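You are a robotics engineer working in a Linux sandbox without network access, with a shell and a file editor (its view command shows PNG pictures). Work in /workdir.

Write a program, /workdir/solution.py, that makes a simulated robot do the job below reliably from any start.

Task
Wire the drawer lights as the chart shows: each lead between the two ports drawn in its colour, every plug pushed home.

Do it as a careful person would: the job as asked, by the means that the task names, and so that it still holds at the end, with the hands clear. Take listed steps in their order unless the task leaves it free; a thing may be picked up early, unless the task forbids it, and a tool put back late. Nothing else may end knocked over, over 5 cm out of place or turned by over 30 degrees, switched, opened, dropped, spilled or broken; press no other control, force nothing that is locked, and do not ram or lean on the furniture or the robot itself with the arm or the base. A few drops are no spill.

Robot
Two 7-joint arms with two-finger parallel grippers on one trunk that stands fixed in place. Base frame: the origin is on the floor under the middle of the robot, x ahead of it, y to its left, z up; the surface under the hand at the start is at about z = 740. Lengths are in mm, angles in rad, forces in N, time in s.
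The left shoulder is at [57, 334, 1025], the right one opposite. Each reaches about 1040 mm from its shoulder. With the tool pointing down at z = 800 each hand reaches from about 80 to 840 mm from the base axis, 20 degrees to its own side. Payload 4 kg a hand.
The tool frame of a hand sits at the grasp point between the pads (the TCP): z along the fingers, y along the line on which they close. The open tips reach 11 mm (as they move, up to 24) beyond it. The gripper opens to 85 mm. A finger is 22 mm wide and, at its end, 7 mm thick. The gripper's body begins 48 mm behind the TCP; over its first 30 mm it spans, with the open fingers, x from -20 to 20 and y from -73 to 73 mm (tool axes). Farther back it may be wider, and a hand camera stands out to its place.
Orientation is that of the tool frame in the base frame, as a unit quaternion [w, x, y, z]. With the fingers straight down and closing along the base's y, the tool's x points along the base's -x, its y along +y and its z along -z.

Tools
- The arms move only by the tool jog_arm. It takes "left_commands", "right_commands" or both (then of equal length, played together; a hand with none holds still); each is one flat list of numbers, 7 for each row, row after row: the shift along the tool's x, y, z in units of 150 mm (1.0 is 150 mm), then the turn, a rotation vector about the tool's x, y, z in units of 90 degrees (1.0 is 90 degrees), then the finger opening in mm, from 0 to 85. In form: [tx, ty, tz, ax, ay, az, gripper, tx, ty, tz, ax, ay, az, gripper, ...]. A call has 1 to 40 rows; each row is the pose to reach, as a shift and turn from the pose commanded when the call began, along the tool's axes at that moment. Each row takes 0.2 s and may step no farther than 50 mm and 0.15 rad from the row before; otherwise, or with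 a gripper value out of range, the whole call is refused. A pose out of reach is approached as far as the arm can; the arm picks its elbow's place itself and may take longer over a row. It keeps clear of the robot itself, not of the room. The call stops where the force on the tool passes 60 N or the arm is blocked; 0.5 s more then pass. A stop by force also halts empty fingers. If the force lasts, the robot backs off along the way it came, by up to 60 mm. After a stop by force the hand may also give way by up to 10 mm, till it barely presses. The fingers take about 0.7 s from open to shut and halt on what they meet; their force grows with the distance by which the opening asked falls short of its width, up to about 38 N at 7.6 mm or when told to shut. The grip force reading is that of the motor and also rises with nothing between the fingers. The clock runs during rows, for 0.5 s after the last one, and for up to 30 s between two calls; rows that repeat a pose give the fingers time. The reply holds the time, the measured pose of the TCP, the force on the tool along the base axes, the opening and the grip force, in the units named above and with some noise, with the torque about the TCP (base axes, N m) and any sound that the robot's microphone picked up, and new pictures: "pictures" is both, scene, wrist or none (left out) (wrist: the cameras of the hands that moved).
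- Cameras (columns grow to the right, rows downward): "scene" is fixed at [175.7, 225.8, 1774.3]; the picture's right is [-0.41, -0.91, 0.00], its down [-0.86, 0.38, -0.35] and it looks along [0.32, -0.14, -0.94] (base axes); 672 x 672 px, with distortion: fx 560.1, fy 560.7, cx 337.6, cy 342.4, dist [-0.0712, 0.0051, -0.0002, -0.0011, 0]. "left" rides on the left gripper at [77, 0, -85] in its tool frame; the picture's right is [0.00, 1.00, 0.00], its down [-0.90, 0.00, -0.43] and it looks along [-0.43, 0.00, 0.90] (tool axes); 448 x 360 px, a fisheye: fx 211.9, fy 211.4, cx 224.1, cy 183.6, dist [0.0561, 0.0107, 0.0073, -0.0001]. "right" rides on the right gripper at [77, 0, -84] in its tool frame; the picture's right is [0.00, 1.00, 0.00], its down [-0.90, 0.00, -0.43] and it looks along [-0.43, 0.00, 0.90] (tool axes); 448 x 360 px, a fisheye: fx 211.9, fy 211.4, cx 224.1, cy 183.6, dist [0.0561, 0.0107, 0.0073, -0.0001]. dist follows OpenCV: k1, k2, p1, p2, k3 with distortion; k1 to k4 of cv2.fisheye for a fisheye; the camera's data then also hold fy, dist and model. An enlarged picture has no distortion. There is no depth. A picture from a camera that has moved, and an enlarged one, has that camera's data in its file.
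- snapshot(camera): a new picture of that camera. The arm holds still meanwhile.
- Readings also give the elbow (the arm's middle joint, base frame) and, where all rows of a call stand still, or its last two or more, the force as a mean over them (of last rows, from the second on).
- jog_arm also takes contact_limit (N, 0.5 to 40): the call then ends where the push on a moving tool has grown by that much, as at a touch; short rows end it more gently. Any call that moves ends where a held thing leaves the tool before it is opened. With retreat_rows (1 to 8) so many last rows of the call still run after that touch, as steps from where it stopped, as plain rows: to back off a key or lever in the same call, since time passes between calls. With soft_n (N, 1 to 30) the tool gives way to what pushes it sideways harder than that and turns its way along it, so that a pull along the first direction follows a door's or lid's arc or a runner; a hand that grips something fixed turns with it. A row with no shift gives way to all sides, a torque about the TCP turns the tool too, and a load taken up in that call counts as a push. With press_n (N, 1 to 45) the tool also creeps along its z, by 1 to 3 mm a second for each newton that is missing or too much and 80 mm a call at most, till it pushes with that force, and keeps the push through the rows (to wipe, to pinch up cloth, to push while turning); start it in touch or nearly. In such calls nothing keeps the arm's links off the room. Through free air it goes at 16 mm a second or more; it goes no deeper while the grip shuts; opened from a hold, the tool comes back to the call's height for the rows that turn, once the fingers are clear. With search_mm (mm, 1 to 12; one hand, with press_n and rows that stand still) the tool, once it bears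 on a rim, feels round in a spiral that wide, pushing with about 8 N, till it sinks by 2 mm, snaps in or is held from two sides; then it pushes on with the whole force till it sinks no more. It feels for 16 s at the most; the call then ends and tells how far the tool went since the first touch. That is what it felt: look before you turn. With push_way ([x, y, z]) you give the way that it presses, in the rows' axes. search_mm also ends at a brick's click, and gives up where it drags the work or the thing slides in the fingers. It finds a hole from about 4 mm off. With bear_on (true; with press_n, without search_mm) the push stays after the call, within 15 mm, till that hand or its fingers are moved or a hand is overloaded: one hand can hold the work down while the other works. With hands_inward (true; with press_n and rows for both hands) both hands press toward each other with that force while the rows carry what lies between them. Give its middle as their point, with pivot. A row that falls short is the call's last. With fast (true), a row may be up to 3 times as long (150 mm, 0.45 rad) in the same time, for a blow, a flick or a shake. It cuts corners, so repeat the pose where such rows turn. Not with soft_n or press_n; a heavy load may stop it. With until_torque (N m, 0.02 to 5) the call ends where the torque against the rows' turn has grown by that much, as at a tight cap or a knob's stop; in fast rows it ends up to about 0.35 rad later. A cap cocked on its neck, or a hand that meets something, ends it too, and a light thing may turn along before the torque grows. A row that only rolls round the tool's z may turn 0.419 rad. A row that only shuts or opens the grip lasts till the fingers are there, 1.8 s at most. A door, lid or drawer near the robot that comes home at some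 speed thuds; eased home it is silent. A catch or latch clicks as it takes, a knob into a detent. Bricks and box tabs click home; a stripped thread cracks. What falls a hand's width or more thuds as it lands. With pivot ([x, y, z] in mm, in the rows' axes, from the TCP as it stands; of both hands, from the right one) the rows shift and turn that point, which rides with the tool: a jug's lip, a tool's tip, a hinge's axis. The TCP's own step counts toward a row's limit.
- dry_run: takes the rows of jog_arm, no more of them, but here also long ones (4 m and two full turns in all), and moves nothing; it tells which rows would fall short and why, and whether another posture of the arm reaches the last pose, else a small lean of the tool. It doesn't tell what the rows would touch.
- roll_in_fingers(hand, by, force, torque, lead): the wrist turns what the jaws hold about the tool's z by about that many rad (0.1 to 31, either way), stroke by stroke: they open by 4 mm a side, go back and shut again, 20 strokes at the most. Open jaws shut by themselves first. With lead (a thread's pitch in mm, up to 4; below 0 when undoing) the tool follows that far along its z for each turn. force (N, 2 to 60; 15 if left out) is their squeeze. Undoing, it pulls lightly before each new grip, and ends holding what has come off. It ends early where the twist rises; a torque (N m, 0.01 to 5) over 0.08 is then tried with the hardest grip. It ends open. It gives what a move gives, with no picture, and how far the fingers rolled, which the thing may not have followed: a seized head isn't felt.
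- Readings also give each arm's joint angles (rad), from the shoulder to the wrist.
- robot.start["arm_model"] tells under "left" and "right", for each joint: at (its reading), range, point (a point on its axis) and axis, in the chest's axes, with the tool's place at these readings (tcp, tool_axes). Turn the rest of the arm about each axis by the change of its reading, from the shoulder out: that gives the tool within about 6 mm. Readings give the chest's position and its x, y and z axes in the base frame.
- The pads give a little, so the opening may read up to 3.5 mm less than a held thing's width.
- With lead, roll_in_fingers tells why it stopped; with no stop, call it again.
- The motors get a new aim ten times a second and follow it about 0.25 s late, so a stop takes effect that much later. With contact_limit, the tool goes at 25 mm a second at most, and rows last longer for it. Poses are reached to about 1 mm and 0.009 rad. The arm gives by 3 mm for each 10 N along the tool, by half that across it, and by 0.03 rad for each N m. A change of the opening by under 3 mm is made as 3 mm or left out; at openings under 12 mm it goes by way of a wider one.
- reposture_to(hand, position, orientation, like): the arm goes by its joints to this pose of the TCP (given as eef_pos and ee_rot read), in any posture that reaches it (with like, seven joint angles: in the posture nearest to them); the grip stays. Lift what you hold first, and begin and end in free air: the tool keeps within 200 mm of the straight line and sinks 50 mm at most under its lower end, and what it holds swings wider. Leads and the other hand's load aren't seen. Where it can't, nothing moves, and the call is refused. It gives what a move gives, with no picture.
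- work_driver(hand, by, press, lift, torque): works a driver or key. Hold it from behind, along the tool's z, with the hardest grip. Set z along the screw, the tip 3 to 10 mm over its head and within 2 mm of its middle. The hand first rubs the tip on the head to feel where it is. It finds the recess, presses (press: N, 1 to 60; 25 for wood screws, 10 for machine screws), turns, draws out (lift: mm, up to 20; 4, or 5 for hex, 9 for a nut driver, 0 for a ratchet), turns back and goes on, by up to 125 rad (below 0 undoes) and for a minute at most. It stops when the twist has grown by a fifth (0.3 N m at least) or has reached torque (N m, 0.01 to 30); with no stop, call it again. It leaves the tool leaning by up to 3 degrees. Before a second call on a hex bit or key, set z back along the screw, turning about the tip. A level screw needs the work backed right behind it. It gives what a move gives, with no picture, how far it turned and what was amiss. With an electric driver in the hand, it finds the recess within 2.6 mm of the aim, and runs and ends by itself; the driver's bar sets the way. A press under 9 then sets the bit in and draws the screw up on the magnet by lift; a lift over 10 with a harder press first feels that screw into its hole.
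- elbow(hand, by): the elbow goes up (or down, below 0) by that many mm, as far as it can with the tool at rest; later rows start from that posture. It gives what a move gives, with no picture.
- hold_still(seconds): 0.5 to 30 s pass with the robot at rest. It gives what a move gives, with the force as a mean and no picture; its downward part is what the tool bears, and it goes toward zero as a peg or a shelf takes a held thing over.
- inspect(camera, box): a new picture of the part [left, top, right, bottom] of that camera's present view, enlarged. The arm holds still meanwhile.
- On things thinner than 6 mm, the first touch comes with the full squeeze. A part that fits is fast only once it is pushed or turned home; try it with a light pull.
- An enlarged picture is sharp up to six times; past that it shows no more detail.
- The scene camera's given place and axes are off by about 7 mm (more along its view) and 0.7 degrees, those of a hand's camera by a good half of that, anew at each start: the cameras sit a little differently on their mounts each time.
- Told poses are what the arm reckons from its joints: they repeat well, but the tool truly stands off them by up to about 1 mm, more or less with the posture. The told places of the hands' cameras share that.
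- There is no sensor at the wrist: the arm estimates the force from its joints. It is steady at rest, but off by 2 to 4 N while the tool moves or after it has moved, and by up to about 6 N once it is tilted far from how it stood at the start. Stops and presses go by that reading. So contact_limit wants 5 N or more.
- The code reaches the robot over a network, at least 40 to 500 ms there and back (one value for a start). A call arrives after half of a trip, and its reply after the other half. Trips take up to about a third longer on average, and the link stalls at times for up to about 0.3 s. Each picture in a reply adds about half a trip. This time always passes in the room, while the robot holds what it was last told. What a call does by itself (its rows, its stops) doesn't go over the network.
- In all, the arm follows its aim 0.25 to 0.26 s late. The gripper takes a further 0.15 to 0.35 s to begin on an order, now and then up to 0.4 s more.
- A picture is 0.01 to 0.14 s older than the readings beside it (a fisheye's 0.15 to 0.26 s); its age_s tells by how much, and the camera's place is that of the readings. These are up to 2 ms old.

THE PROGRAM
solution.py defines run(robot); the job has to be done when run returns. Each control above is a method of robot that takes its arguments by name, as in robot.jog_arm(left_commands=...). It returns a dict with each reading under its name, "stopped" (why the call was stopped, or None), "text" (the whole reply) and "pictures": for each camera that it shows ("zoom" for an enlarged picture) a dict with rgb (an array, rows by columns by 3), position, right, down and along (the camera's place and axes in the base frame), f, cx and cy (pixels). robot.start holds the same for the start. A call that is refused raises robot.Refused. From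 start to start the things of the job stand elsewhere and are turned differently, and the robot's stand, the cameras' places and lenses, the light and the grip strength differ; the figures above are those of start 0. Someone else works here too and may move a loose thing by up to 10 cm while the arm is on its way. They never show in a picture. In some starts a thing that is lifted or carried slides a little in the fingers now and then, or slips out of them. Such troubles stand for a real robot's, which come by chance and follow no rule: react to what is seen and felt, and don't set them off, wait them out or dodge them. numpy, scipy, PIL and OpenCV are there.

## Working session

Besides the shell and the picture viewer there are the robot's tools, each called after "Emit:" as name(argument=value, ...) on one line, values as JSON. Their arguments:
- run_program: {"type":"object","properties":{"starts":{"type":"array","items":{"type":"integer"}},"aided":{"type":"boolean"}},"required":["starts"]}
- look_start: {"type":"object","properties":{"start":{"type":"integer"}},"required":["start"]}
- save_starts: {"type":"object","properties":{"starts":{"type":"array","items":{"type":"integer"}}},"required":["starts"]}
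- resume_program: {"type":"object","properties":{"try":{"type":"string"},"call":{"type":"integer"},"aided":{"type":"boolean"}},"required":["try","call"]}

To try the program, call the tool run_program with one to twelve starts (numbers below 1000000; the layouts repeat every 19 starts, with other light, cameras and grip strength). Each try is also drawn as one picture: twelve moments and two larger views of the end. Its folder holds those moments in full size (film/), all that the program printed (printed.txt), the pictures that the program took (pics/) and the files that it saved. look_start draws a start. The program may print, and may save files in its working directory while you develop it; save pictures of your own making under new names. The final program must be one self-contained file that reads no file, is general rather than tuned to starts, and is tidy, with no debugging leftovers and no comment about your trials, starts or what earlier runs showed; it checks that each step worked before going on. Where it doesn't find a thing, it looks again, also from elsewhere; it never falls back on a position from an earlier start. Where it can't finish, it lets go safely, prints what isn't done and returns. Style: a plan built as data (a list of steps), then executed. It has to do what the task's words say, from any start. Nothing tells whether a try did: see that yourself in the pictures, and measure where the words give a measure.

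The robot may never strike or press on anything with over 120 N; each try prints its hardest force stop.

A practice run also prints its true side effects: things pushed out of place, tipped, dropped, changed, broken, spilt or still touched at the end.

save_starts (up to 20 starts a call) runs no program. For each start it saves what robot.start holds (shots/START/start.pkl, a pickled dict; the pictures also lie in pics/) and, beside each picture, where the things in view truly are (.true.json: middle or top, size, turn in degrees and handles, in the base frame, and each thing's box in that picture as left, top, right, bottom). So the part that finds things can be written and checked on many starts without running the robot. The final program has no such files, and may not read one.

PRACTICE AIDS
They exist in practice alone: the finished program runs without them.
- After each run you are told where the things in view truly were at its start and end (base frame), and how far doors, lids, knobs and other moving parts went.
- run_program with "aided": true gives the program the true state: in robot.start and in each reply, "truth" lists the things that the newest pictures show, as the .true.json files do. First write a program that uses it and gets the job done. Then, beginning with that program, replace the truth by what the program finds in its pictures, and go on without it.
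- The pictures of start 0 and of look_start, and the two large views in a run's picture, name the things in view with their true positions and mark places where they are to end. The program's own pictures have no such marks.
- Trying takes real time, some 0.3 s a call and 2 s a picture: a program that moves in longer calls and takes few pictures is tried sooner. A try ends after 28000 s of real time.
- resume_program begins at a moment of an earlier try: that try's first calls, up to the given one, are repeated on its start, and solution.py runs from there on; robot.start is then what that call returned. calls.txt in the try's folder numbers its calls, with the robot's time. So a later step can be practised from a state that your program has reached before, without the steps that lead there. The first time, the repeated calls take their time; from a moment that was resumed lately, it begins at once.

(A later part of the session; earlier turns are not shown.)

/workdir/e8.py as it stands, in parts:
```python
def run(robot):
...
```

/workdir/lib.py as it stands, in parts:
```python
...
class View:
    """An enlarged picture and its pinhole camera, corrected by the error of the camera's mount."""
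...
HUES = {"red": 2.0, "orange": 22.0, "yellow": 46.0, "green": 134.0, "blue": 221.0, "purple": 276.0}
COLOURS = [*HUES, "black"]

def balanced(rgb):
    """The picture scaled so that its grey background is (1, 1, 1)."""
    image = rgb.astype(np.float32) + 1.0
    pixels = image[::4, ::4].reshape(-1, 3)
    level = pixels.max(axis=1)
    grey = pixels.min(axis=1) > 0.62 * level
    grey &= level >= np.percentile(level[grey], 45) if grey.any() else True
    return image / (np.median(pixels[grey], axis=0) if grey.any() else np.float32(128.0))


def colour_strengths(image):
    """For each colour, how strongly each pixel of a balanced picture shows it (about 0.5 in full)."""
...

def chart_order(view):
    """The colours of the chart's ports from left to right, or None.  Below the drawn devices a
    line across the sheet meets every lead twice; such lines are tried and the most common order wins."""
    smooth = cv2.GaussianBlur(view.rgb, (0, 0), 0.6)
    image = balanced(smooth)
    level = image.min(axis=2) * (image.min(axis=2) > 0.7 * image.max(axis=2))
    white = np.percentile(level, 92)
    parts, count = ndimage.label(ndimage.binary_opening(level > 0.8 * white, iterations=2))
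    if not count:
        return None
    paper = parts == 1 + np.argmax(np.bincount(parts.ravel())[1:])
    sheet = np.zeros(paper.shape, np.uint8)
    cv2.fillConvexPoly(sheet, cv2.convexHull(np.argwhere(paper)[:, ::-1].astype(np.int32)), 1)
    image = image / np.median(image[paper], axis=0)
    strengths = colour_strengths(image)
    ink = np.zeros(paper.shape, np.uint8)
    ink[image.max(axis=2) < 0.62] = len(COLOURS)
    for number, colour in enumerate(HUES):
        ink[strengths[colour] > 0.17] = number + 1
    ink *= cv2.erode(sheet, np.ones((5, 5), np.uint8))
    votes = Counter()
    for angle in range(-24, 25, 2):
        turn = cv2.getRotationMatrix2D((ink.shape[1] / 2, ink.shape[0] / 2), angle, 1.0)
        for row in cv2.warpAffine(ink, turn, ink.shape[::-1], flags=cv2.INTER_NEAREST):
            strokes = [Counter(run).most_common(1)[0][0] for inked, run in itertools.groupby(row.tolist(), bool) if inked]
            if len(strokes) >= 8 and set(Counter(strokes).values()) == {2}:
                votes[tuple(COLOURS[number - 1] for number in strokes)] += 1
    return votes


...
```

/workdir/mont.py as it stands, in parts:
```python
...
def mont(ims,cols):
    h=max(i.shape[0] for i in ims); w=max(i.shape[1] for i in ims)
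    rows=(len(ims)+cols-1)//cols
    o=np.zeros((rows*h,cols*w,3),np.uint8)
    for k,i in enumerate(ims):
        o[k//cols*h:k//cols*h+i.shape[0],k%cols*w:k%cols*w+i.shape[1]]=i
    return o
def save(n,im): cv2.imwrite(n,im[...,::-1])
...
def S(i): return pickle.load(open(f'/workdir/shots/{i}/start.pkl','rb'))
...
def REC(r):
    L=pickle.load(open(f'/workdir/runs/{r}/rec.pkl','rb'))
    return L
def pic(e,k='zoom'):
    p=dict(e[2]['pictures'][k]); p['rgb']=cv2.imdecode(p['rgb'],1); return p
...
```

```bash
cd /workdir && cat src/e_plugs.py dev_rec.py mont.py e8.py t4.py
```

```text
# ---------------------------------------------------------------- plugs in pictures

# A plug, along its axis from the middle of its barrel.
BARREL, BARREL_RADIUS, PIN_TIP, TAIL_END = 13.1, 6.35, 21.6, -23.6
CABLE_RADIUS = 2.0


class Plug(namedtuple("Plug", "colour at axis")):
    """The middle of a plug's barrel and the way its pin points."""

    @property
    def tip(self):
        return self.at + PIN_TIP * self.axis

    @property
    def yaw(self):
        return yaw_of(self.axis)

    def into(self, pose):
        """The plug in the frame of the tool."""
        return self._replace(at=(self.at - pose.at) @ pose.axes, axis=self.axis @ pose.axes)

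    def out_of(self, pose):
        """A plug given in the frame of the tool, in the base frame."""
        return self._replace(at=pose.at + pose.axes @ self.at, axis=pose.axes @ self.axis)


class TableMap:
    """A picture laid flat on the table at 1 mm a pixel: rows run along yaw, columns to its left."""

    def __init__(self, view, rail, middle, yaw, length, width):
        self.view, self.yaw = view, yaw
        self.ahead, self.aside = np.mgrid[-length:length + 1, -width:width + 1].astype(float)
        self.points = middle + self.ahead[..., None] * heading(yaw) + self.aside[..., None] * heading(yaw + 90.0)
        shrink = view.f / np.linalg.norm(middle - view.at)
        image = cv2.GaussianBlur(balanced(view.rgb), (0, 0), max(0.3, 0.4 * shrink))
        self.seen = view.sees(self.points)
        shares = colour_shares(view.sample(image, self.points), 31)
        bare = self.seen & (rail.before(self.points) > BOARD_EDGE)
        self.shares = {colour: (share * bare).astype(np.float32) for colour, share in shares.items()}


BOARD_EDGE = 9.0     # how far the rail's board stands out before the ports


def plug_pattern(angle):
    """Weights that answer to a plug on the map which points angle degrees left of the rows' way."""
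    rows, columns = np.mgrid[-26:27, -26:27]
    c, s = np.cos(np.radians(angle)), np.sin(np.radians(angle))
    ahead, aside = rows * c + columns * s, np.abs(columns * c - rows * s)
    zones = ((1.0, (np.abs(ahead) < 12.5) & (aside < 5.5)),
             (-0.3, (np.abs(ahead) < 13.0) & (aside > 8.0) & (aside < 11.0)),
             (0.35, (ahead < -14.0) & (ahead > -24.0) & (aside < 2.6)),
             (-0.15, (ahead < -17.0) & (ahead > -24.0) & (aside > 5.5) & (aside < 8.0)),
             (-0.4, (ahead > 15.5) & (ahead < 22.0) & (aside < 5.5)))
    return sum(weight * zone / zone.sum() for weight, zone in zones).astype(np.float32)


PATTERNS = {angle: plug_pattern(angle) for angle in range(0, 360, 10)}


def find_plugs(flat, colour, least=0.9):
    """The plugs of one colour on a map, the clearest first, each with its score."""
    share = flat.shares[colour]
    thick = cv2.blur(share, (9, 9)) > 0.72
    if not thick.any():
        return []
    rows, columns = np.nonzero(thick)
    window = np.s_[max(rows.min() - 35, 0):rows.max() + 36, max(columns.min() - 35, 0):columns.max() + 36]
    scores = np.array([cv2.filter2D(share[window], -1, pattern, borderType=cv2.BORDER_CONSTANT)
                       for pattern in PATTERNS.values()])
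    best = scores.max(axis=0) * ndimage.binary_erosion(flat.seen[window], iterations=16, border_value=1)
    found = []
    while best.max() > least:
        spot = np.unravel_index(best.argmax(), best.shape)
        axis = heading(flat.yaw + list(PATTERNS)[scores[:, spot[0], spot[1]].argmax()])
        plug = Plug(colour, flat.points[window][spot], axis)
        found.append((plug, float(best.max())))
        offset = flat.points[window] - plug.at
        best[(np.abs(offset @ axis) < 24.0) & (np.abs(offset @ np.cross(UP, axis)) < 10.0)] = 0.0
    return found


def plug_profile():
    """Rows (along, radius, normal along, normal outward) on the surface of barrel and tail."""
    rows = [(s, BARREL_RADIUS, 0.0, 1.0) for s in np.arange(-11.0, 11.1, 2.0)]
    rows += [(s, 2.75 + 0.136 * (s - TAIL_END), -0.135, 0.99) for s in np.arange(-22.5, -15.9, 0.8)]
    return np.array(rows)


def plug_outline(plug, eye):
    """Points on a plug's outline as seen from the eye, and the outward normal at each."""
    sight = unit(plug.at - eye)
    aside = unit(np.cross(plug.axis, sight))
    away = np.cross(aside, plug.axis)
    slant = (plug.axis @ sight) / (away @ sight)
    points, normals = [], []
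    for along, radius, lean, out in plug_profile():
        ray = plug.at + along * plug.axis - eye
        cosine = np.clip((-lean * (plug.axis @ ray) - out * radius) / (out * (away @ ray)), -1.0, 1.0)
        for side in (-1.0, 1.0):
            radial = cosine * away + side * np.sqrt(1.0 - cosine ** 2) * aside
            points.append(plug.at + along * plug.axis + radius * radial)
            normals.append(lean * plug.axis + out * radial)
    for end, fillet in ((1.0, 1.2), (-1.0, 1.2)):
        half = -np.sign(end * slant)
        for angle in np.radians(np.arange(-66.0, 67.0, 6.0)):
            radial = half * np.cos(angle) * away + np.sin(angle) * aside
            if end < 0.0 and abs(np.sin(angle)) * BARREL_RADIUS < 4.6:
                continue
            rim = plug.at + end * (BARREL - fillet) * plug.axis + (BARREL_RADIUS - fillet) * radial
            ray = unit(rim - eye)
            normal = unit(abs(radial @ ray) * end * plug.axis + abs(plug.axis @ ray) * radial)
            points.append(rim + fillet * normal)
            normals.append(normal)
    return np.array(points), np.array(normals)


def edge_offsets(view, strength, points, normals, reach):
    """How far out along each normal the colour ends, and how sure (0 to 1) that edge is."""
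    steps = np.arange(-reach - 0.6, reach + 0.65, 0.1)
    lines = points[:, None] + steps[:, None] * normals[:, None]
    fall = -10.0 * ndimage.gaussian_filter1d(view.sample(strength, lines), 2.0, axis=1, order=1)[:, 6:-6]
    where = (fall * np.exp(-0.7 * (steps[6:-6] / reach) ** 2)).argmax(axis=1)
    steepness = fall[np.arange(len(points)), where]
    return steps[6:-6][where], np.clip((steepness - 0.05) / 0.12, 0.0, 1.0) * view.sees(points)


def fit_plug(guess, views, stiffness=np.diag([0.02] * 5)):
    """Fit the plug's outline to its edges in the views.  Stiffness weighs leaving the guess: shifts
    ahead, aside and up, then swings of the pin aside and up (mm at the tip).  Returns the plug and
    the share of its outline that was found."""
    aside = unit(np.cross(UP, guess.axis))
    frame = np.array([guess.axis, aside, np.cross(guess.axis, aside)])
    strengths = [cv2.GaussianBlur(colour_strengths(balanced(v.rgb))[guess.colour], (0, 0), 1.0) for v in views]
    state, plug = np.zeros(5), guess
    for reach in (5.0, 4.0, 3.0, 2.0, 1.5, 1.0, 0.7, 0.7):
        slopes, offsets, weights = [], [], []
        for view, strength in zip(views, strengths):
            points, normals = plug_outline(plug, view.at)
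            offset, sure = edge_offsets(view, strength, points, normals, reach)
            lever = ((points - plug.at) @ plug.axis / PIN_TIP)[:, None]
            slopes.append(np.hstack([normals @ frame.T, lever * (normals @ frame[1:].T)]))
            offsets.append(offset)
            weights.append(sure)
        slopes, offsets, weights = np.vstack(slopes), np.concatenate(offsets), np.concatenate(weights)
        change = np.zeros(5)
        for round_ in range(5):
            left = (offsets - slopes @ change) / (reach * (0.6 if round_ == 0 else 0.25))
            weighted = slopes.T * weights / (1.0 + left ** 2)
            change = np.linalg.solve(weighted @ slopes + stiffness, weighted @ offsets - stiffness @ state)
        state = state + change
        plug = guess._replace(at=guess.at + state[:3] @ frame, axis=unit(guess.axis + state[3:] @ frame[1:] / PIN_TIP))
    return plug, float(np.mean((weights > 0.3) & (np.abs(offsets - slopes @ change) < 0.4)))


class _Rec:
    def __init__(s,r): s.r=r; s.start=r.start; s.Refused=r.Refused; s.log=[('start',{},s.strip(r.start))]
    def strip(s,r):
        r=dict(r); r['pictures']={k:{a:(b if a!='rgb' else cv2.imencode('.png',b)[1]) for a,b in p.items()} for k,p in (r.get('pictures') or {}).items()}; return r
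    def __getattr__(s,n):
        def f(**kw):
            try: r=getattr(s.r,n)(**kw)
            except s.r.Refused as e:
                s.log.append((n,kw,{'refused':str(e)})); raise
            s.log.append((n,kw,s.strip(r))); return r
        return f
_run=run
def run(robot):
    import pickle,builtins
    rec=_Rec(robot); globals()['REC']=rec
    globals()['print']=lambda *a,**k: builtins.print(f'[{len(rec.log)-1}]',*a,file=open('dev.txt','a'),**k)
    try: _run(rec)
    finally: pickle.dump(rec.log,open('rec.pkl','wb'))
import sys,pickle,numpy as np,cv2
def mont(ims,cols):
    h=max(i.shape[0] for i in ims); w=max(i.shape[1] for i in ims)
    rows=(len(ims)+cols-1)//cols
    o=np.zeros((rows*h,cols*w,3),np.uint8)
    for k,i in enumerate(ims):
        o[k//cols*h:k//cols*h+i.shape[0],k%cols*w:k%cols*w+i.shape[1]]=i
    return o
def save(n,im): cv2.imwrite(n,im[...,::-1])
def load(n): return cv2.imread(n)[...,::-1].copy()
def S(i): return pickle.load(open(f'/workdir/shots/{i}/start.pkl','rb'))
import glob
def lastrun():
    return sorted(glob.glob('/workdir/runs/*'),key=lambda s:int(s.split('/')[-1].split('_')[0]))[-1]
def LOG(r=None): return pickle.load(open((r or lastrun())+'/log.pkl','rb'))
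def fit(im,w=448): return cv2.resize(im,(w,int(im.shape[0]*w/im.shape[1])),interpolation=cv2.INTER_AREA)
def REC(r):
    L=pickle.load(open(f'/workdir/runs/{r}/rec.pkl','rb'))
    return L
def pic(e,k='zoom'):
    p=dict(e[2]['pictures'][k]); p['rgb']=cv2.imdecode(p['rgb'],1); return p
def tag(im,t):
    im=im.copy(); cv2.putText(im,str(t),(4,16),0,.55,(0,0,0),3); cv2.putText(im,str(t),(4,16),0,.55,(255,255,0),1); return im
import re
def mounts(r):
    txt=open(f'/workdir/runs/{r}/dev.txt').read()
    return {h:np.array([float(x) for x in m.split()]) for h,m in re.findall(r'(left|right) mount \[(.*?)\]',txt)}
def run(robot):
    arms=[Arm(robot,n) for n in('left','right')]
    for a in arms: a.travel(a.home)
    for a in arms: a.take_working_posture(); print(a.name,a.reading('joint angles'),a.reading('elbow'),a.reply['clock'])
    a=arms[0]
    for x,y,z,yaw,pit in((520,420,830,0,10),(450,440,830,-45,10),(450,440,830,45,10),(450,400,830,100,10),(450,400,830,-100,10),(360,400,830,0,0),(360,330,830,-30,0),(360,150,830,30,5),(360,150,830,-40,5),(520,100,830,0,10),(520,-100,830,0,10),(450,0,830,100,10),(450,0,830,-100,10),(450,100,830,-150,10),(450,100,830,0,10),(450,100,830,150,10),(690,20,860,0,12),(690,-60,860,0,15),(400,0,985,0,0),(500,100,1120,0,35)):
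        try: a.move(Pose(np.array([x,y,z],float),yaw,pit)); ok=''
        except Trouble as e: ok=str(e)
        print((x,y,z,yaw,pit),a.reading('elbow'),a.reading('joint angles'),a.reply['clock'],ok)
from mont import *
from lib import *
import time
for r,i in(('008_start2',36),('009_start18',40),('007_start6',39),('007_start10',43),('007_start7',43)):
    L=REC(r); t=time.time(); v=chart_order(View(pic(L[i]),np.zeros(6))); print(round(time.time()-t,2),[(''.join(c[0] if c!='black' else 'K' for c in k),n) for k,n in v.most_common(3)])
def draw(v,p,col=(255,255,255)):
    im=v.rgb.copy(); pts,n=plug_outline(p,v.at)
    for q in v.project(np.vstack([pts,[p.tip]])): cv2.circle(im,(int(q[0]*16),int(q[1]*16)),20,col,-1,cv2.LINE_AA,4)
    return im
ims=[]
for r in('008_start2','009_start18'):
    L=REC(r); M=mounts(r); txt=open(f'runs/{r}/dev.txt').read()
    for i,h,t in re.findall(r'\[(\d+)\] plug (\w+) (.*)',txt):
        t=eval(t); vs=[View(pic(e),M[h]) for e in L[int(i):int(i)+7] if e[0]=='inspect'][-3:]
        g=Plug(t['name'].split()[0],np.array(t['centre'])+[2,-2,0],heading(t['yaw']+95))
        for vv in(vs[:2],vs[::2],vs):
            t0=time.time(); p,q=fit_plug(g,vv); print(t['centre'],t['yaw']+90,p.at.round(2),round(p.yaw,1),round(rise_of(p.axis),1),round(q,2),round(time.time()-t0,2))
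    ims+=[draw(v,p) for v in vs[:2]]
for r in('007_start6','007_start10','007_start7'):
    L=REC(r); M=mounts(r); x={'007_start10':705}.get(r,555); rail=Rail([[x,0,774],[x,100,774]])
    for e in L:
        if e[0]=='inspect' and e[1]['box'][:2]==[94,0]:
            t0=time.time(); v=View(pic(e),M[e[1]['camera']]); f=TableMap(v,rail,rail.place(185,v.at[1],6),0,185,220)
            im=v.sample(v.rgb,f.points); s=''
            for c in COLOURS:
                for p,sc in find_plugs(f,c,.7):
                    a=p.at-f.points[0,0]; cv2.arrowedLine(im,(int(a[1]),int(a[0])),(int(a[1]+25*p.axis[1]),int(a[0]+25*p.axis[0])),(255,255,255),1); s+=f' {c} {sc:.2f}'
            print(r,s,round(time.time()-t0,2))
            if e[1]['camera']=='right' and len(ims)<12: ims.append(im); ims.append(np.dstack([(f.shares['black']*255).astype(np.uint8)]*3))
save('v/a.png',mont(ims,4))
```

View /workdir/start0/pics/000_scene.png

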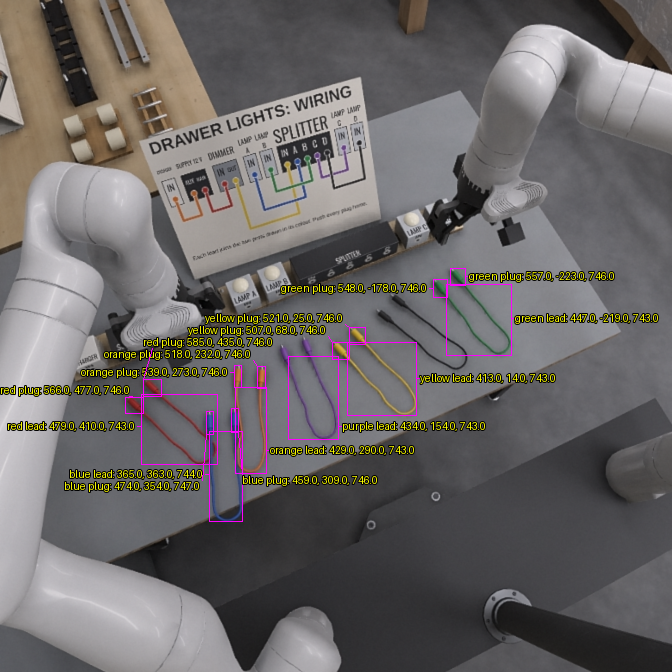

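```bash
cd /workdir && python t4.py && ls runs/009_start18 && cat runs/009_start18/dev.txt | cut -c1-300 && cat e7.py
```

```text
0.38 [('KpKpgbygbyrroo', 62), ('KpKpgbygby', 31), ('KKbybyrroo', 15)]
0.32 [('KpKpbyby', 14), ('bbyrrooy', 11), ('ybbyrrKoKo', 10)]
0.29 [('KpKpbyby', 21), ('KKbybyrroo', 9), ('bbyrrooy', 9)]
0.28 [('pKKpgbygby', 15), ('pKKpgbygbyrr', 3), ('pKpgbygbyK', 3)]
0.22 [('KKbybyrroo', 14), ('bybyrroo', 10), ('ybbyrroo', 9)]
[444.0, 199.0, 746.0] -5.0 [446.08 197.85 746.49] -5.0 3.7 0.99 0.14
[444.0, 199.0, 746.0] -5.0 [445.3  198.22 748.17] -4.8 -0.3 1.0 0.18
[444.0, 199.0, 746.0] -5.0 [445.1  197.97 748.51] -5.0 -0.6 1.0 0.23
[440.0, 153.0, 746.0] -5.0 [441.81 151.75 746.49] -4.8 4.2 1.0 0.16
[440.0, 153.0, 746.0] -5.0 [441.03 152.19 748.86] -4.3 -1.5 0.99 0.15
[440.0, 153.0, 746.0] -5.0 [440.9  152.01 748.83] -4.6 -2.1 1.0 0.22
[472.0, -208.0, 746.0] -2.0 [ 473.01 -208.8   744.59] -1.9 -1.7 0.99 0.15
[472.0, -208.0, 746.0] -2.0 [ 473.27 -208.69  743.86] -1.8 0.9 1.0 0.15
[472.0, -208.0, 746.0] -2.0 [ 473.31 -208.77  743.84] -1.9 1.1 1.0 0.21
[470.0, -256.0, 746.0] 3.0 [ 471.45 -256.89  742.25] 2.8 2.6 0.96 0.15
[470.0, -256.0, 746.0] 3.0 [ 470.91 -257.    743.97] 2.8 0.8 1.0 0.15
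[470.0, -256.0, 746.0] 3.0 [ 470.83 -256.95  743.83] 2.7 -0.2 1.0 0.22
[460.0, 298.0, 746.0] 8.0 [460.19 298.09 746.97] 8.4 1.0 0.99 0.16
[460.0, 298.0, 746.0] 8.0 [460.38 297.85 746.98] 8.0 0.9 0.99 0.15
[460.0, 298.0, 746.0] 8.0 [460.43 298.07 746.67] 8.1 1.6 0.97 0.21
[467.0, 253.0, 746.0] 8.0 [467.2  252.65 745.89] 8.2 3.1 1.0 0.15
[467.0, 253.0, 746.0] 8.0 [467.11 252.47 746.42] 8.0 0.9 0.97 0.15
[467.0, 253.0, 746.0] 8.0 [467.13 252.59 746.19] 7.9 1.9 0.99 0.21
[506.0, -235.0, 746.0] 36.0 [ 505.92 -234.94  746.94] 36.3 -0.8 1.0 0.16
[506.0, -235.0, 746.0] 36.0 [ 506.29 -234.72  746.17] 36.3 0.1 1.0 0.18
[506.0, -235.0, 746.0] 36.0 [ 506.25 -234.71  746.26] 36.3 0.2 1.0 0.29
[533.0, -272.0, 746.0] 36.0 [ 532.91 -271.92  747.63] 36.3 -2.0 1.0 0.15
[533.0, -272.0, 746.0] 36.0 [ 533.07 -271.78  747.04] 36.4 0.6 1.0 0.15
[533.0, -272.0, 746.0] 36.0 [ 533.07 -271.76  747.08] 36.3 0.3 1.0 0.21
007_start6  red 1.33 red 1.32 red 0.92 red 0.91 red 0.90 red 0.88 red 0.78 red 0.74 orange 1.25 orange 1.18 orange 0.96 orange 0.95 orange 0.95 orange 0.93 orange 0.87 orange 0.86 orange 0.85 orange 0.84 orange 0.84 orange 0.83 orange 0.82 orange 0.82 orange 0.80 blue 1.33 blue 1.32 blue 0.92 blue 0.91 blue 0.89 blue 0.86 blue 0.81 blue 0.78 blue 0.76 blue 0.76 purple 1.34 purple 0.79 black 1.12 black 1.02 black 0.99 black 0.97 black 0.96 black 0.96 black 0.93 black 0.85 black 0.78 black 0.78 black 0.78 black 0.77 black 0.71 0.67
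007_start6  red 1.35 red 1.34 red 0.90 red 0.89 red 0.88 red 0.88 orange 1.17 orange 0.94 orange 0.90 orange 0.88 orange 0.86 orange 0.83 orange 0.76 blue 1.33 blue 1.33 blue 0.91 blue 0.90 blue 0.89 blue 0.85 blue 0.77 blue 0.77 blue 0.74 black 1.15 black 1.02 black 1.01 black 1.00 black 0.92 black 0.88 black 0.80 black 0.79 black 0.78 black 0.78 black 0.74 black 0.73 black 0.72 0.58
007_start6  orange 1.24 orange 1.23 orange 0.95 orange 0.95 orange 0.94 orange 0.94 orange 0.89 orange 0.87 orange 0.87 orange 0.85 orange 0.84 orange 0.83 orange 0.83 orange 0.81 orange 0.80 orange 0.79 yellow 1.31 yellow 1.26 yellow 1.04 yellow 1.00 yellow 0.99 yellow 0.97 yellow 0.96 yellow 0.94 yellow 0.93 yellow 0.86 yellow 0.84 yellow 0.82 yellow 0.79 yellow 0.77 purple 1.34 purple 1.33 purple 0.80 purple 0.78 purple 0.76 purple 0.75 purple 0.71 black 1.22 black 1.19 black 1.15 black 1.11 black 0.99 black 0.98 black 0.98 black 0.93 black 0.92 black 0.90 black 0.89 black 0.87 black 0.84 black 0.81 black 0.80 black 0.80 black 0.79 black 0.78 black 0.78 black 0.78 black 0.78 black 0.77 black 0.77 black 0.76 black 0.72 0.7
007_start6  yellow 1.26 yellow 1.22 yellow 1.06 yellow 1.04 yellow 1.03 yellow 1.01 yellow 0.95 yellow 0.93 yellow 0.93 yellow 0.87 yellow 0.84 yellow 0.82 yellow 0.82 yellow 0.81 yellow 0.71 green 1.35 green 1.35 green 0.84 green 0.80 green 0.74 green 0.72 purple 1.31 purple 0.87 purple 0.83 purple 0.83 purple 0.81 purple 0.80 purple 0.77 purple 0.76 purple 0.74 purple 0.71 black 1.12 black 1.06 black 0.99 black 0.88 black 0.86 black 0.85 black 0.81 black 0.80 black 0.79 black 0.77 black 0.76 black 0.74 black 0.73 black 0.73 black 0.73 black 0.73 black 0.73 black 0.72 black 0.71 black 0.71 black 0.71 0.55
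007_start10  orange 1.28 orange 1.23 orange 0.95 orange 0.94 orange 0.94 orange 0.92 orange 0.87 orange 0.87 orange 0.85 orange 0.84 orange 0.83 orange 0.82 orange 0.80 orange 0.78 orange 0.78 yellow 1.28 yellow 1.18 yellow 0.96 yellow 0.94 yellow 0.92 yellow 0.92 yellow 0.86 yellow 0.86 yellow 0.86 yellow 0.84 yellow 0.84 yellow 0.81 yellow 0.80 yellow 0.78 yellow 0.78 blue 1.31 blue 1.28 blue 0.92 blue 0.91 blue 0.90 blue 0.87 blue 0.78 blue 0.75 blue 0.71 purple 1.33 purple 1.33 purple 0.82 purple 0.80 black 1.26 black 1.20 black 1.20 black 1.12 black 1.04 black 0.96 black 0.93 black 0.81 black 0.80 black 0.79 black 0.79 black 0.78 black 0.75 black 0.72 black 0.71 0.66
007_start10  red 1.35 red 1.34 red 0.92 red 0.90 red 0.88 orange 1.28 orange 1.22 orange 0.97 orange 0.97 orange 0.94 orange 0.91 orange 0.86 orange 0.85 orange 0.85 orange 0.84 orange 0.84 orange 0.81 orange 0.81 orange 0.81 orange 0.80 orange 0.74 blue 1.34 blue 1.31 blue 0.90 blue 0.90 blue 0.89 blue 0.87 black 1.20 black 1.15 black 1.07 black 0.94 black 0.83 black 0.81 black 0.73 black 0.70 0.36
007_start10  yellow 1.34 yellow 1.34 yellow 0.91 yellow 0.91 yellow 0.91 yellow 0.90 yellow 0.85 yellow 0.85 yellow 0.84 yellow 0.83 yellow 0.82 yellow 0.81 yellow 0.80 yellow 0.79 yellow 0.78 yellow 0.75 green 1.33 green 0.86 green 0.73 purple 1.33 purple 1.32 purple 0.84 purple 0.81 purple 0.78 purple 0.75 black 1.29 black 1.26 black 0.97 black 0.90 black 0.88 black 0.84 black 0.83 black 0.82 black 0.77 black 0.74 black 0.73 black 0.72 black 0.71 0.52
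007_start10  green 1.33 green 1.33 green 0.84 green 0.84 green 0.74 black 1.11 black 0.80 black 0.78 black 0.76 black 0.74 black 0.72 0.27
007_start7  red 0.90 red 0.80 red 0.79 red 0.73 orange 1.29 orange 1.29 orange 0.96 orange 0.94 orange 0.91 orange 0.90 orange 0.86 orange 0.86 orange 0.85 orange 0.83 orange 0.82 orange 0.82 orange 0.81 orange 0.80 orange 0.80 orange 0.80 yellow 1.26 yellow 0.95 yellow 0.92 yellow 0.87 yellow 0.86 yellow 0.86 yellow 0.80 yellow 0.79 blue 1.33 blue 1.31 blue 0.88 blue 0.86 blue 0.86 blue 0.84 blue 0.80 blue 0.76 blue 0.76 blue 0.76 blue 0.74 blue 0.71 purple 1.35 purple 1.34 purple 0.77 purple 0.77 black 1.14 black 1.12 black 1.08 black 1.07 black 1.03 black 0.98 black 0.95 black 0.80 black 0.78 black 0.75 black 0.75 black 0.75 black 0.74 black 0.73 black 0.71 0.62
007_start7  red 1.35 red 1.35 red 0.89 red 0.86 red 0.85 red 0.81 red 0.80 red 0.78 red 0.77 red 0.74 red 0.73 red 0.72 red 0.71 orange 1.19 orange 0.99 orange 0.95 orange 0.88 orange 0.85 orange 0.83 orange 0.81 orange 0.80 blue 1.33 blue 1.33 blue 0.88 blue 0.87 blue 0.84 blue 0.81 black 1.18 black 1.16 black 1.08 black 1.01 black 1.00 black 0.99 black 0.98 black 0.84 black 0.81 black 0.78 black 0.75 0.45
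007_start7  orange 1.32 orange 1.03 orange 0.88 orange 0.85 orange 0.78 yellow 1.35 yellow 1.35 yellow 0.92 yellow 0.91 yellow 0.90 yellow 0.90 yellow 0.85 yellow 0.85 yellow 0.84 yellow 0.83 yellow 0.81 yellow 0.81 yellow 0.81 yellow 0.78 yellow 0.77 yellow 0.74 green 1.31 green 0.82 green 0.72 purple 1.34 purple 1.34 purple 0.88 purple 0.87 purple 0.83 purple 0.77 black 1.16 black 1.12 black 1.08 black 1.05 black 0.99 black 0.95 black 0.93 black 0.93 black 0.91 black 0.84 black 0.83 black 0.83 black 0.83 black 0.83 black 0.78 black 0.78 black 0.78 black 0.78 black 0.78 black 0.77 black 0.76 black 0.76 black 0.74 black 0.74 black 0.73 black 0.73 black 0.73 black 0.71 black 0.71 0.64
007_start7  green 1.34 green 1.34 green 0.82 green 0.81 green 0.73 green 0.70 black 1.31 black 1.30 black 1.08 black 1.01 black 0.96 black 0.87 black 0.85 black 0.84 black 0.84 black 0.83 black 0.81 black 0.80 black 0.78 black 0.78 black 0.78 black 0.75 black 0.72 0.38
calls.txt
dev.txt
film
film.png
pics
printed.txt
rec.pkl
solution.py
[5] left [-0.916, 0.229, -1.101, 1.754, -2.932, -1.288, -0.237] [108.0, 407.1, 1436.1] 20.8
[8] right [-0.927, 0.225, -1.108, 1.758, -2.934, -1.285, -0.229] [105.9, -405.8, 1436.0] 36.0
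[34] left mount [-1.2   2.72  2.37 -0.49 -0.16  0.14]
[34] [[604.5 604.9 604.7 604.5 604.4 604.5 604.4 604.5 604.8 604.8 604.7]
 [524.6 449.6 404.6 324.5 279.5 201.4 134.4  64.3  22.3 -19.8 -62. ]
 [774.6 774.1 774.2 774.4 774.4 774.2 774.3 774.3 773.9 774.  774. ]]
[43] touch 0 0.0 [567.2, 585.1, 764.1] [-1.0, 1.1, 4.6] stopped in row 7 (left hand): the force on the tool changed by as much as was asked; the commanded pose now lies on the row's line, as far along as the tool got
[45] touch 13 12.9 [567.0, 585.1, 764.6] [-1.8, 1.0, 2.3] stopped in row 7 (left hand): the force on the tool changed by as much as was asked; the commanded pose now lies on the row's line, as far along as the tool got
[47] touch 24 24.2 [567.3, 585.5, 764.3] [-1.8, -0.7, 0.9] stopped in row 7 (left hand): the force on the tool changed by as much as was asked; the commanded pose now lies on the row's line, as far along as the tool got
[49] touch 32 32.0 [566.2, 585.8, 763.5] [-0.1, 0.1, 4.4] stopped in row 6 (left hand): the force on the tool changed by as much as was asked; the commanded pose now lies on the row's line, as far along as the tool got
[50] plug left {'name': 'orange plug', 'centre': [460.0, 298.0, 746.0], 'size': [13.0, 13.0, 46.0], 'yaw': -82.0, 'tilt': 90, 'foot_top_z': [740.0, 753.0]}
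[56] plug left {'name': 'orange plug', 'centre': [467.0, 253.0, 746.0], 'size': [13.0, 13.0, 46.0], 'yaw': -82.0, 'tilt': 90, 'foot_top_z': [740.0, 753.0]}
[83] right mount [ 2.06 -5.9  -2.62 -0.3   0.23 -0.02]
[83] [[ 604.   604.   604.   604.   604.   604.1  604.3]
 [  65.3   23.3  -18.7  -60.7 -102.7 -174.7 -241.6]
 [ 773.8  773.9  773.7  773.8  773.9  773.9  773.9]]
[90] touch 0 0.0 [567.2, -301.7, 763.6] [-0.6, 0.8, 0.0] stopped in row 7 (right hand): the force on the tool changed by as much as was asked; the commanded pose now lies on the row's line, as far along as the tool got
[92] touch 13 12.9 [567.2, -302.2, 764.0] [-0.9, -0.3, 1.5] stopped in row 6 (right hand): the force on the tool changed by as much as was asked; the commanded pose now lies on the row's line, as far along as the tool got
[94] touch 24 24.2 [567.4, -302.1, 763.9] [0.0, 1.0, 1.3] stopped in row 7 (right hand): the force on the tool changed by as much as was asked; the commanded pose now lies on the row's line, as far along as the tool got
[96] touch 32 32.0 [567.5, -301.9, 763.2] [0.5, 1.1, 1.4] stopped in row 7 (right hand): the force on the tool changed by as much as was asked; the commanded pose now lies on the row's line, as far along as the tool got
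[97] plug right {'name': 'green plug', 'centre': [506.0, -235.0, 746.0], 'size': [13.0, 13.0, 46.0], 'yaw': -54.0, 'tilt': 90, 'foot_top_z': [740.0, 753.0]}
[103] plug right {'name': 'green plug', 'centre': [533.0, -272.0, 746.0], 'size': [13.0, 13.0, 46.0], 'yaw': -54.0, 'tilt': 90, 'foot_top_z': [740.0, 753.0]}
def run(robot):
    arms=[Arm(robot,n) for n in('left','right')]
    for a in arms: a.travel(a.home)
    for a in arms: a.take_working_posture(); print(a.name,a.reading('joint angles'),a.reading('elbow'),a.reply['clock'])
    truth=[t for t in robot.start['truth'] if 'plug' in t['name']]
    for a in arms:
        P=np.array(sorted(survey_rail(a),key=lambda p:-p[1])); print(a.name,'mount',a.mount.round(2)); print(P.round(1).T)
        rail=Rail(P)
        a.travel(Pose(rail.place(150,a.side*150,200)),grip=0)
        a.move(a.aim,grip=0,wait=3); a.zoom([187,200,261,274]); a.move(a.aim,grip=85,wait=5)
        if a.side>0:
            a.travel(a.facing(rail.place(-200,P[0,1]-380,130),450,Pose(None,0,35),dip=-8)); a.zoom([104,30,344,270])
        a.travel(Pose(rail.place(36,P[0 if a.side>0 else -1,1]+a.side*60,120)),grip=0)
        for g in(0,13,24,32):
            a.move(a.aim.at_height(772),grip=g,wait=4)
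            a.jog(a.rows_through([a.aim.at_height(750)],2),contact_limit=6); print('touch',g,a.reading('opening'),a.reading('eef_pos'),a.reading('contact_force'),a.reply['stopped'])
        a.move(a.aim.at_height(850))
        for t in [t for t in truth if t['centre'][1]*a.side>100][:2]:
            C=np.array(t['centre'],float)+[0,0,.5]; yaw=t['yaw']+90; print('plug',a.name,t)
            a.travel(a.facing(C,170,Pose(None,yaw,0),dip=-25)); a.look_at(C,45)
            a.move(Pose(C+[0,0,55],yaw)); a.look_at(C,35)
            a.travel(a.facing(C,170,Pose(None,yaw+a.side*60,5),dip=0)); a.look_at(C,35)
        a.travel(a.home,grip=85)
```

View /workdir/v/a.png

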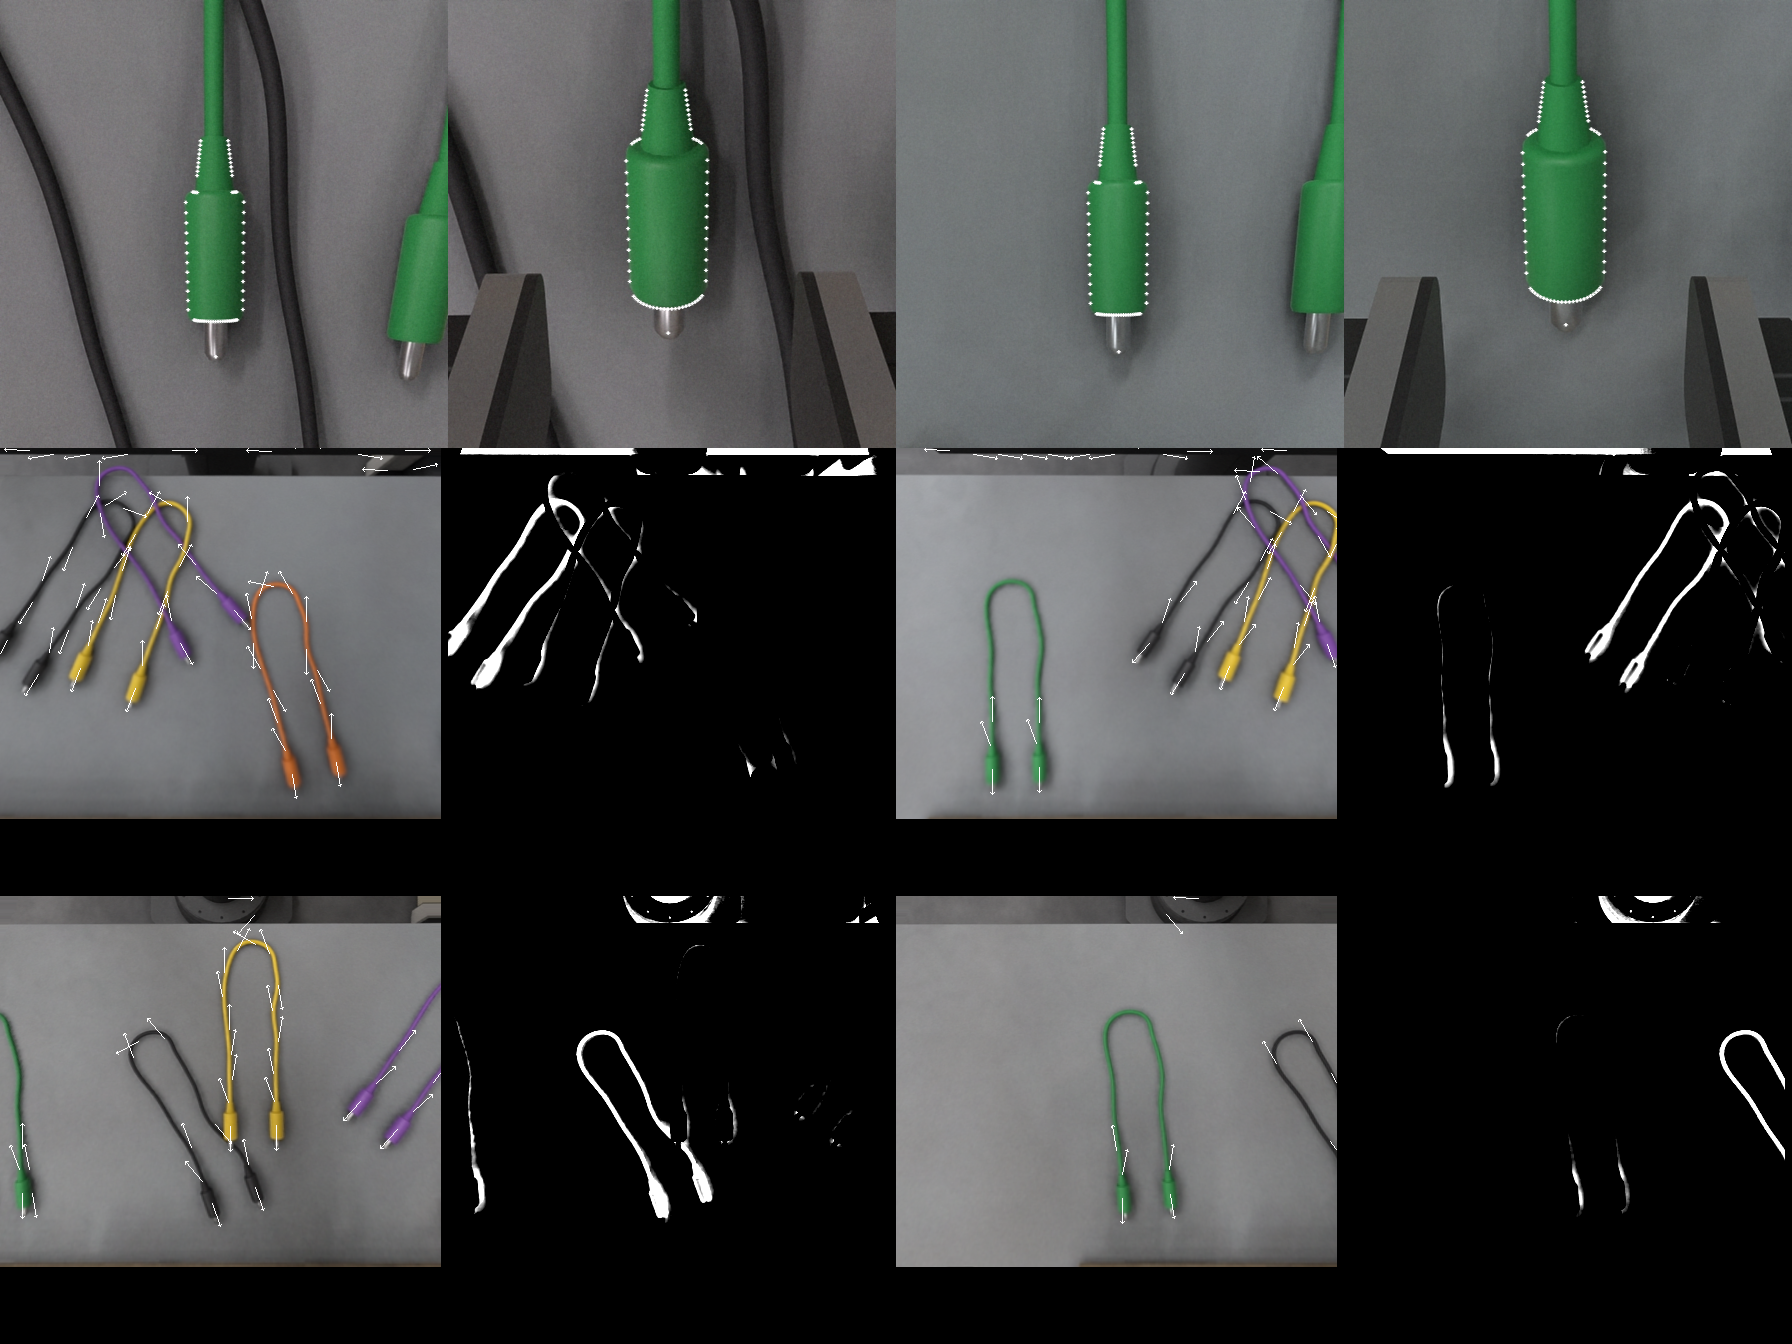

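```bash
cd /workdir && cat runs/010_start15/dev.txt | cut -c1-200; python -c "
from mont import *
s=S(0); print(s['arm_model']['left']['range'], s['arm_model']['right']['range'])
L=REC('009_start18'); L2=REC('008_start2')
save('v/a.png',mont([pic(L[40])['rgb'],pic(L2[36])['rgb']],2))
for e in REC('007_start6'):
    if e[0]=='dry_run': print(e[2]['text'])
"; grep -h -i -m3 "dry\|fall short" runs/*/printed.txt | cut -c1-600 | head
```

```text
[5] left [0.951, 0.127, 1.082, 1.808, 3.025, -1.271, 0.164] [100.9, 287.1, 1440.9] 14.2
[8] right [-0.89, 0.218, -1.063, 1.754, -2.946, -1.288, -0.225] [106.9, -402.1, 1437.1] 29.4
[9] (520, 420, 830, 0, 10) [308.0, 270.9, 1359.8] [0.262, 0.641, 0.709, 1.936, 2.361, -0.672, 0.923] 31.4 
[10] (450, 440, 830, -45, 10) [273.1, 352.0, 1387.0] [-0.075, 0.527, 0.447, 2.042, 2.494, -0.668, 1.777] 33.4 
[11] (450, 440, 830, 45, 10) [290.9, 215.9, 1358.0] [0.492, 0.646, 0.997, 2.128, 2.297, -0.627, 0.267] 36.6 
[12] (450, 400, 830, 100, 10) [313.1, 106.2, 1276.2] [0.756, 0.916, 1.321, 2.004, 2.257, -0.99, -0.777] 38.8 
[13] (450, 400, 830, -100, 10) [284.0, 363.9, 1379.9] [-0.127, 0.564, 0.243, 1.92, 2.747, -0.799, 2.381] 44.6 
[14] (360, 400, 830, 0, 0) [244.0, 262.0, 1396.9] [0.389, 0.475, 0.824, 2.274, 2.534, -0.627, 0.892] 48.2 
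[15] (360, 330, 830, -30, 0) [215.9, 248.1, 1407.0] [0.525, 0.422, 0.679, 2.302, 2.641, -0.56, 1.073] 49.8 
[16] (360, 150, 830, 30, 5) [123.0, 91.0, 1365.8] [1.347, 0.614, 1.045, 2.194, 2.393, -0.693, -0.323] 52.4 
[17] (360, 150, 830, -40, 5) [168.0, 180.1, 1402.9] [0.983, 0.447, 0.6, 2.232, 2.573, -0.511, 0.754] 55.0 
[18] (520, 100, 830, 0, 10) [218.0, 83.0, 1327.0] [1.025, 0.759, 0.82, 1.766, 2.435, -0.752, 0.103] 57.0 
[19] (520, -100, 830, 0, 10) [191.1, -0.9, 1250.1] [1.216, 0.995, 0.864, 1.26, 2.456, -1.047, -0.361] 58.9 
[20] (450, 0, 830, 100, 10) [156.0, -35.0, 1212.1] [1.34, 1.094, 1.232, 1.435, 2.279, -1.382, -1.838] 62.3 
[21] (450, 0, 830, -100, 10) [258.0, 157.0, 1352.9] [0.738, 0.672, 0.211, 1.681, 2.717, -0.775, 1.473] 68.1 
[22] (450, 100, 830, -150, 10) [283.0, 195.0, 1355.0] [0.565, 0.663, 0.202, 1.698, 2.808, -0.925, 2.438] 70.3 
[23] (450, 100, 830, 0, 10) [158.9, 68.1, 1338.8] [1.239, 0.717, 0.97, 1.974, 2.314, -0.71, 0.192] 74.9 
[24] (450, 100, 830, 150, 10) [203.9, -33.9, 1179.0] [1.222, 1.182, 1.461, 1.627, 2.093, -1.56, -2.272] 79.5 
[25] (690, 20, 860, 0, 12) [318.1, 51.9, 1207.1] [0.845, 1.112, 1.004, 0.934, 2.297, -1.243, -0.096] 84.1 
[26] (690, -60, 860, 0, 15) [309.1, 28.1, 1178.8] [0.902, 1.183, 1.03, 0.75, 2.3, -1.271, -0.29] 85.3 
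[27] (400, 0, 985, 0, 0) [99.2, 73.1, 1356.1] [1.457, 0.651, 1.189, 1.518, 2.536, -1.386, -0.227] 87.8 
[28] (500, 100, 1120, 0, 35) [9.1, 127.0, 1389.8] [1.878, 0.504, 1.761, 1.726, 2.695, -0.915, -0.086] 89.5 
[[-3.05433, 3.05433], [-2.19911, 2.19911], [-3.05433, 3.05433], [0.03491, 2.53073], [-3.05433, 3.05433], [-2.04204, 2.04204], [-3.05433, 3.05433]] [[-3.05433, 3.05433], [-2.19911, 2.19911], [-3.05433, 3.05433], [0.03491, 2.53073], [-3.05433, 3.05433], [-2.04204, 2.04204], [-3.05433, 3.05433]]
DRY {'stopped': None, 'left hand would fall short': 'row 8 (row 8: joint 6, 7 at its end (1 is at the shoulder); short by 1.0 mm and 0.157 rad; another posture of the arm reaches the last pose)'} left hand would fall short: row 8 (row 8: joint 6, 7 at its end (1 is at the shoulder); short by 1.0 mm and 0.157 rad; another posture of the arm reaches the last pose)
DRY  every row is in reach
DRY  left hand would fall short: row 5, 6, 7, 8 (row 5: joint 4 at its end (1 is at the shoulder); short by 12.0 mm and 0.0 rad; no clear posture reaches the last pose from here)
```

View /workdir/v/a.png

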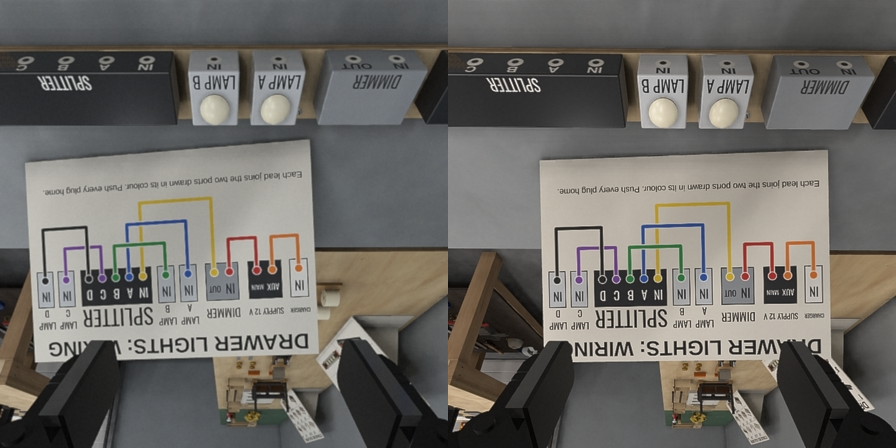

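```bash
cd /workdir && python - <<'E'
s=open('src/d_colour.py').read()
i=s.index('def chart_order')
s=s[:i]+'''def chart_order(view, count):
    """The colours of the chart's ports from left to right, or None.  Below the drawn devices a line
    across the sheet meets every lead twice; such lines are tried and the most common order wins."""
    image = cv2.GaussianBlur(view.rgb.astype(np.float32) + 1.0, (0, 0), 0.5)
    ground = cv2.morphologyEx(cv2.GaussianBlur(image, (0, 0), 0.8), cv2.MORPH_CLOSE, disc(11))
    level = ground.min(axis=2) * (ground.min(axis=2) > 0.65 * ground.max(axis=2))
    inked = image / ground
    strengths = colour_strengths(inked)
    ink = np.where(inked.max(axis=2) < 0.6, len(COLOURS), 0).astype(np.uint8)
    for number, colour in enumerate(HUES):
        ink[(strengths[colour] > 0.2) & (np.ptp(inked, axis=2) > 0.16)] = number + 1
    ink[level < 0.7 * np.percentile(level, 92)] = 255
    votes = Counter()
    for angle in range(-24, 25, 2):
        turn = cv2.getRotationMatrix2D((ink.shape[1] / 2, ink.shape[0] / 2), angle, 1.0)
        for row in cv2.warpAffine(ink, turn, ink.shape[::-1], flags=cv2.INTER_NEAREST):
            runs = [list(run) for marked, run in itertools.groupby(row.tolist(), bool) if marked]
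            strokes = [255 if len(run) > 10 else max(set(run), key=run.count) for run in runs if len(run) > 1]
            for first in range(len(strokes) - count + 1):
                order = strokes[first:first + count]
                if 255 not in order and all(order.count(number) == 2 for number in order):
                    votes[tuple(COLOURS[number - 1] for number in reversed(order))] += 1
    ranked = [*votes.most_common(2), (None, 0), (None, 0)]
    print(ranked)
    return ranked[0][0] if ranked[0][1] >= max(8, 3 * ranked[1][1]) else None
'''
s=s.replace('''def balanced(rgb):''','''def disc(width):
    return cv2.getStructuringElement(cv2.MORPH_ELLIPSE, (width, width))


def balanced(rgb):''')
open('src/d_colour.py','w').write(s)
E
cat src/[a-e]_*.py > lib.py; cat > t5.py <<'E'
from mont import *
from lib import *
import time
for r,i in(('008_start2',36),('009_start18',40),('007_start6',39),('007_start10',43),('007_start7',43)):
    L=REC(r); t=time.time(); v=chart_order(View(pic(L[i]),np.zeros(6)),14); print(round(time.time()-t,2),v is not None)
E
python t5.py | cut -c1-330
```

```text
[(('orange', 'orange', 'red', 'red', 'yellow', 'blue', 'green', 'yellow', 'blue', 'green', 'purple', 'black', 'purple', 'black'), 55), (None, 0), (None, 0)]
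0.29 True
[(('orange', 'orange', 'red', 'red', 'yellow', 'blue', 'green', 'yellow', 'blue', 'green', 'purple', 'black', 'purple', 'black'), 63), (('orange', 'black', 'orange', 'red', 'red', 'yellow', 'blue', 'green', 'yellow', 'blue', 'green', 'purple', 'black', 'purple'), 1), (None, 0), (None, 0)]
0.27 True
[(None, 0), (None, 0)]
0.27 False
[(('orange', 'orange', 'red', 'red', 'yellow', 'blue', 'green', 'yellow', 'blue', 'green', 'purple', 'black', 'purple', 'black'), 4), (None, 0), (None, 0)]
0.27 False
[(None, 0), (None, 0)]
0.27 False
```

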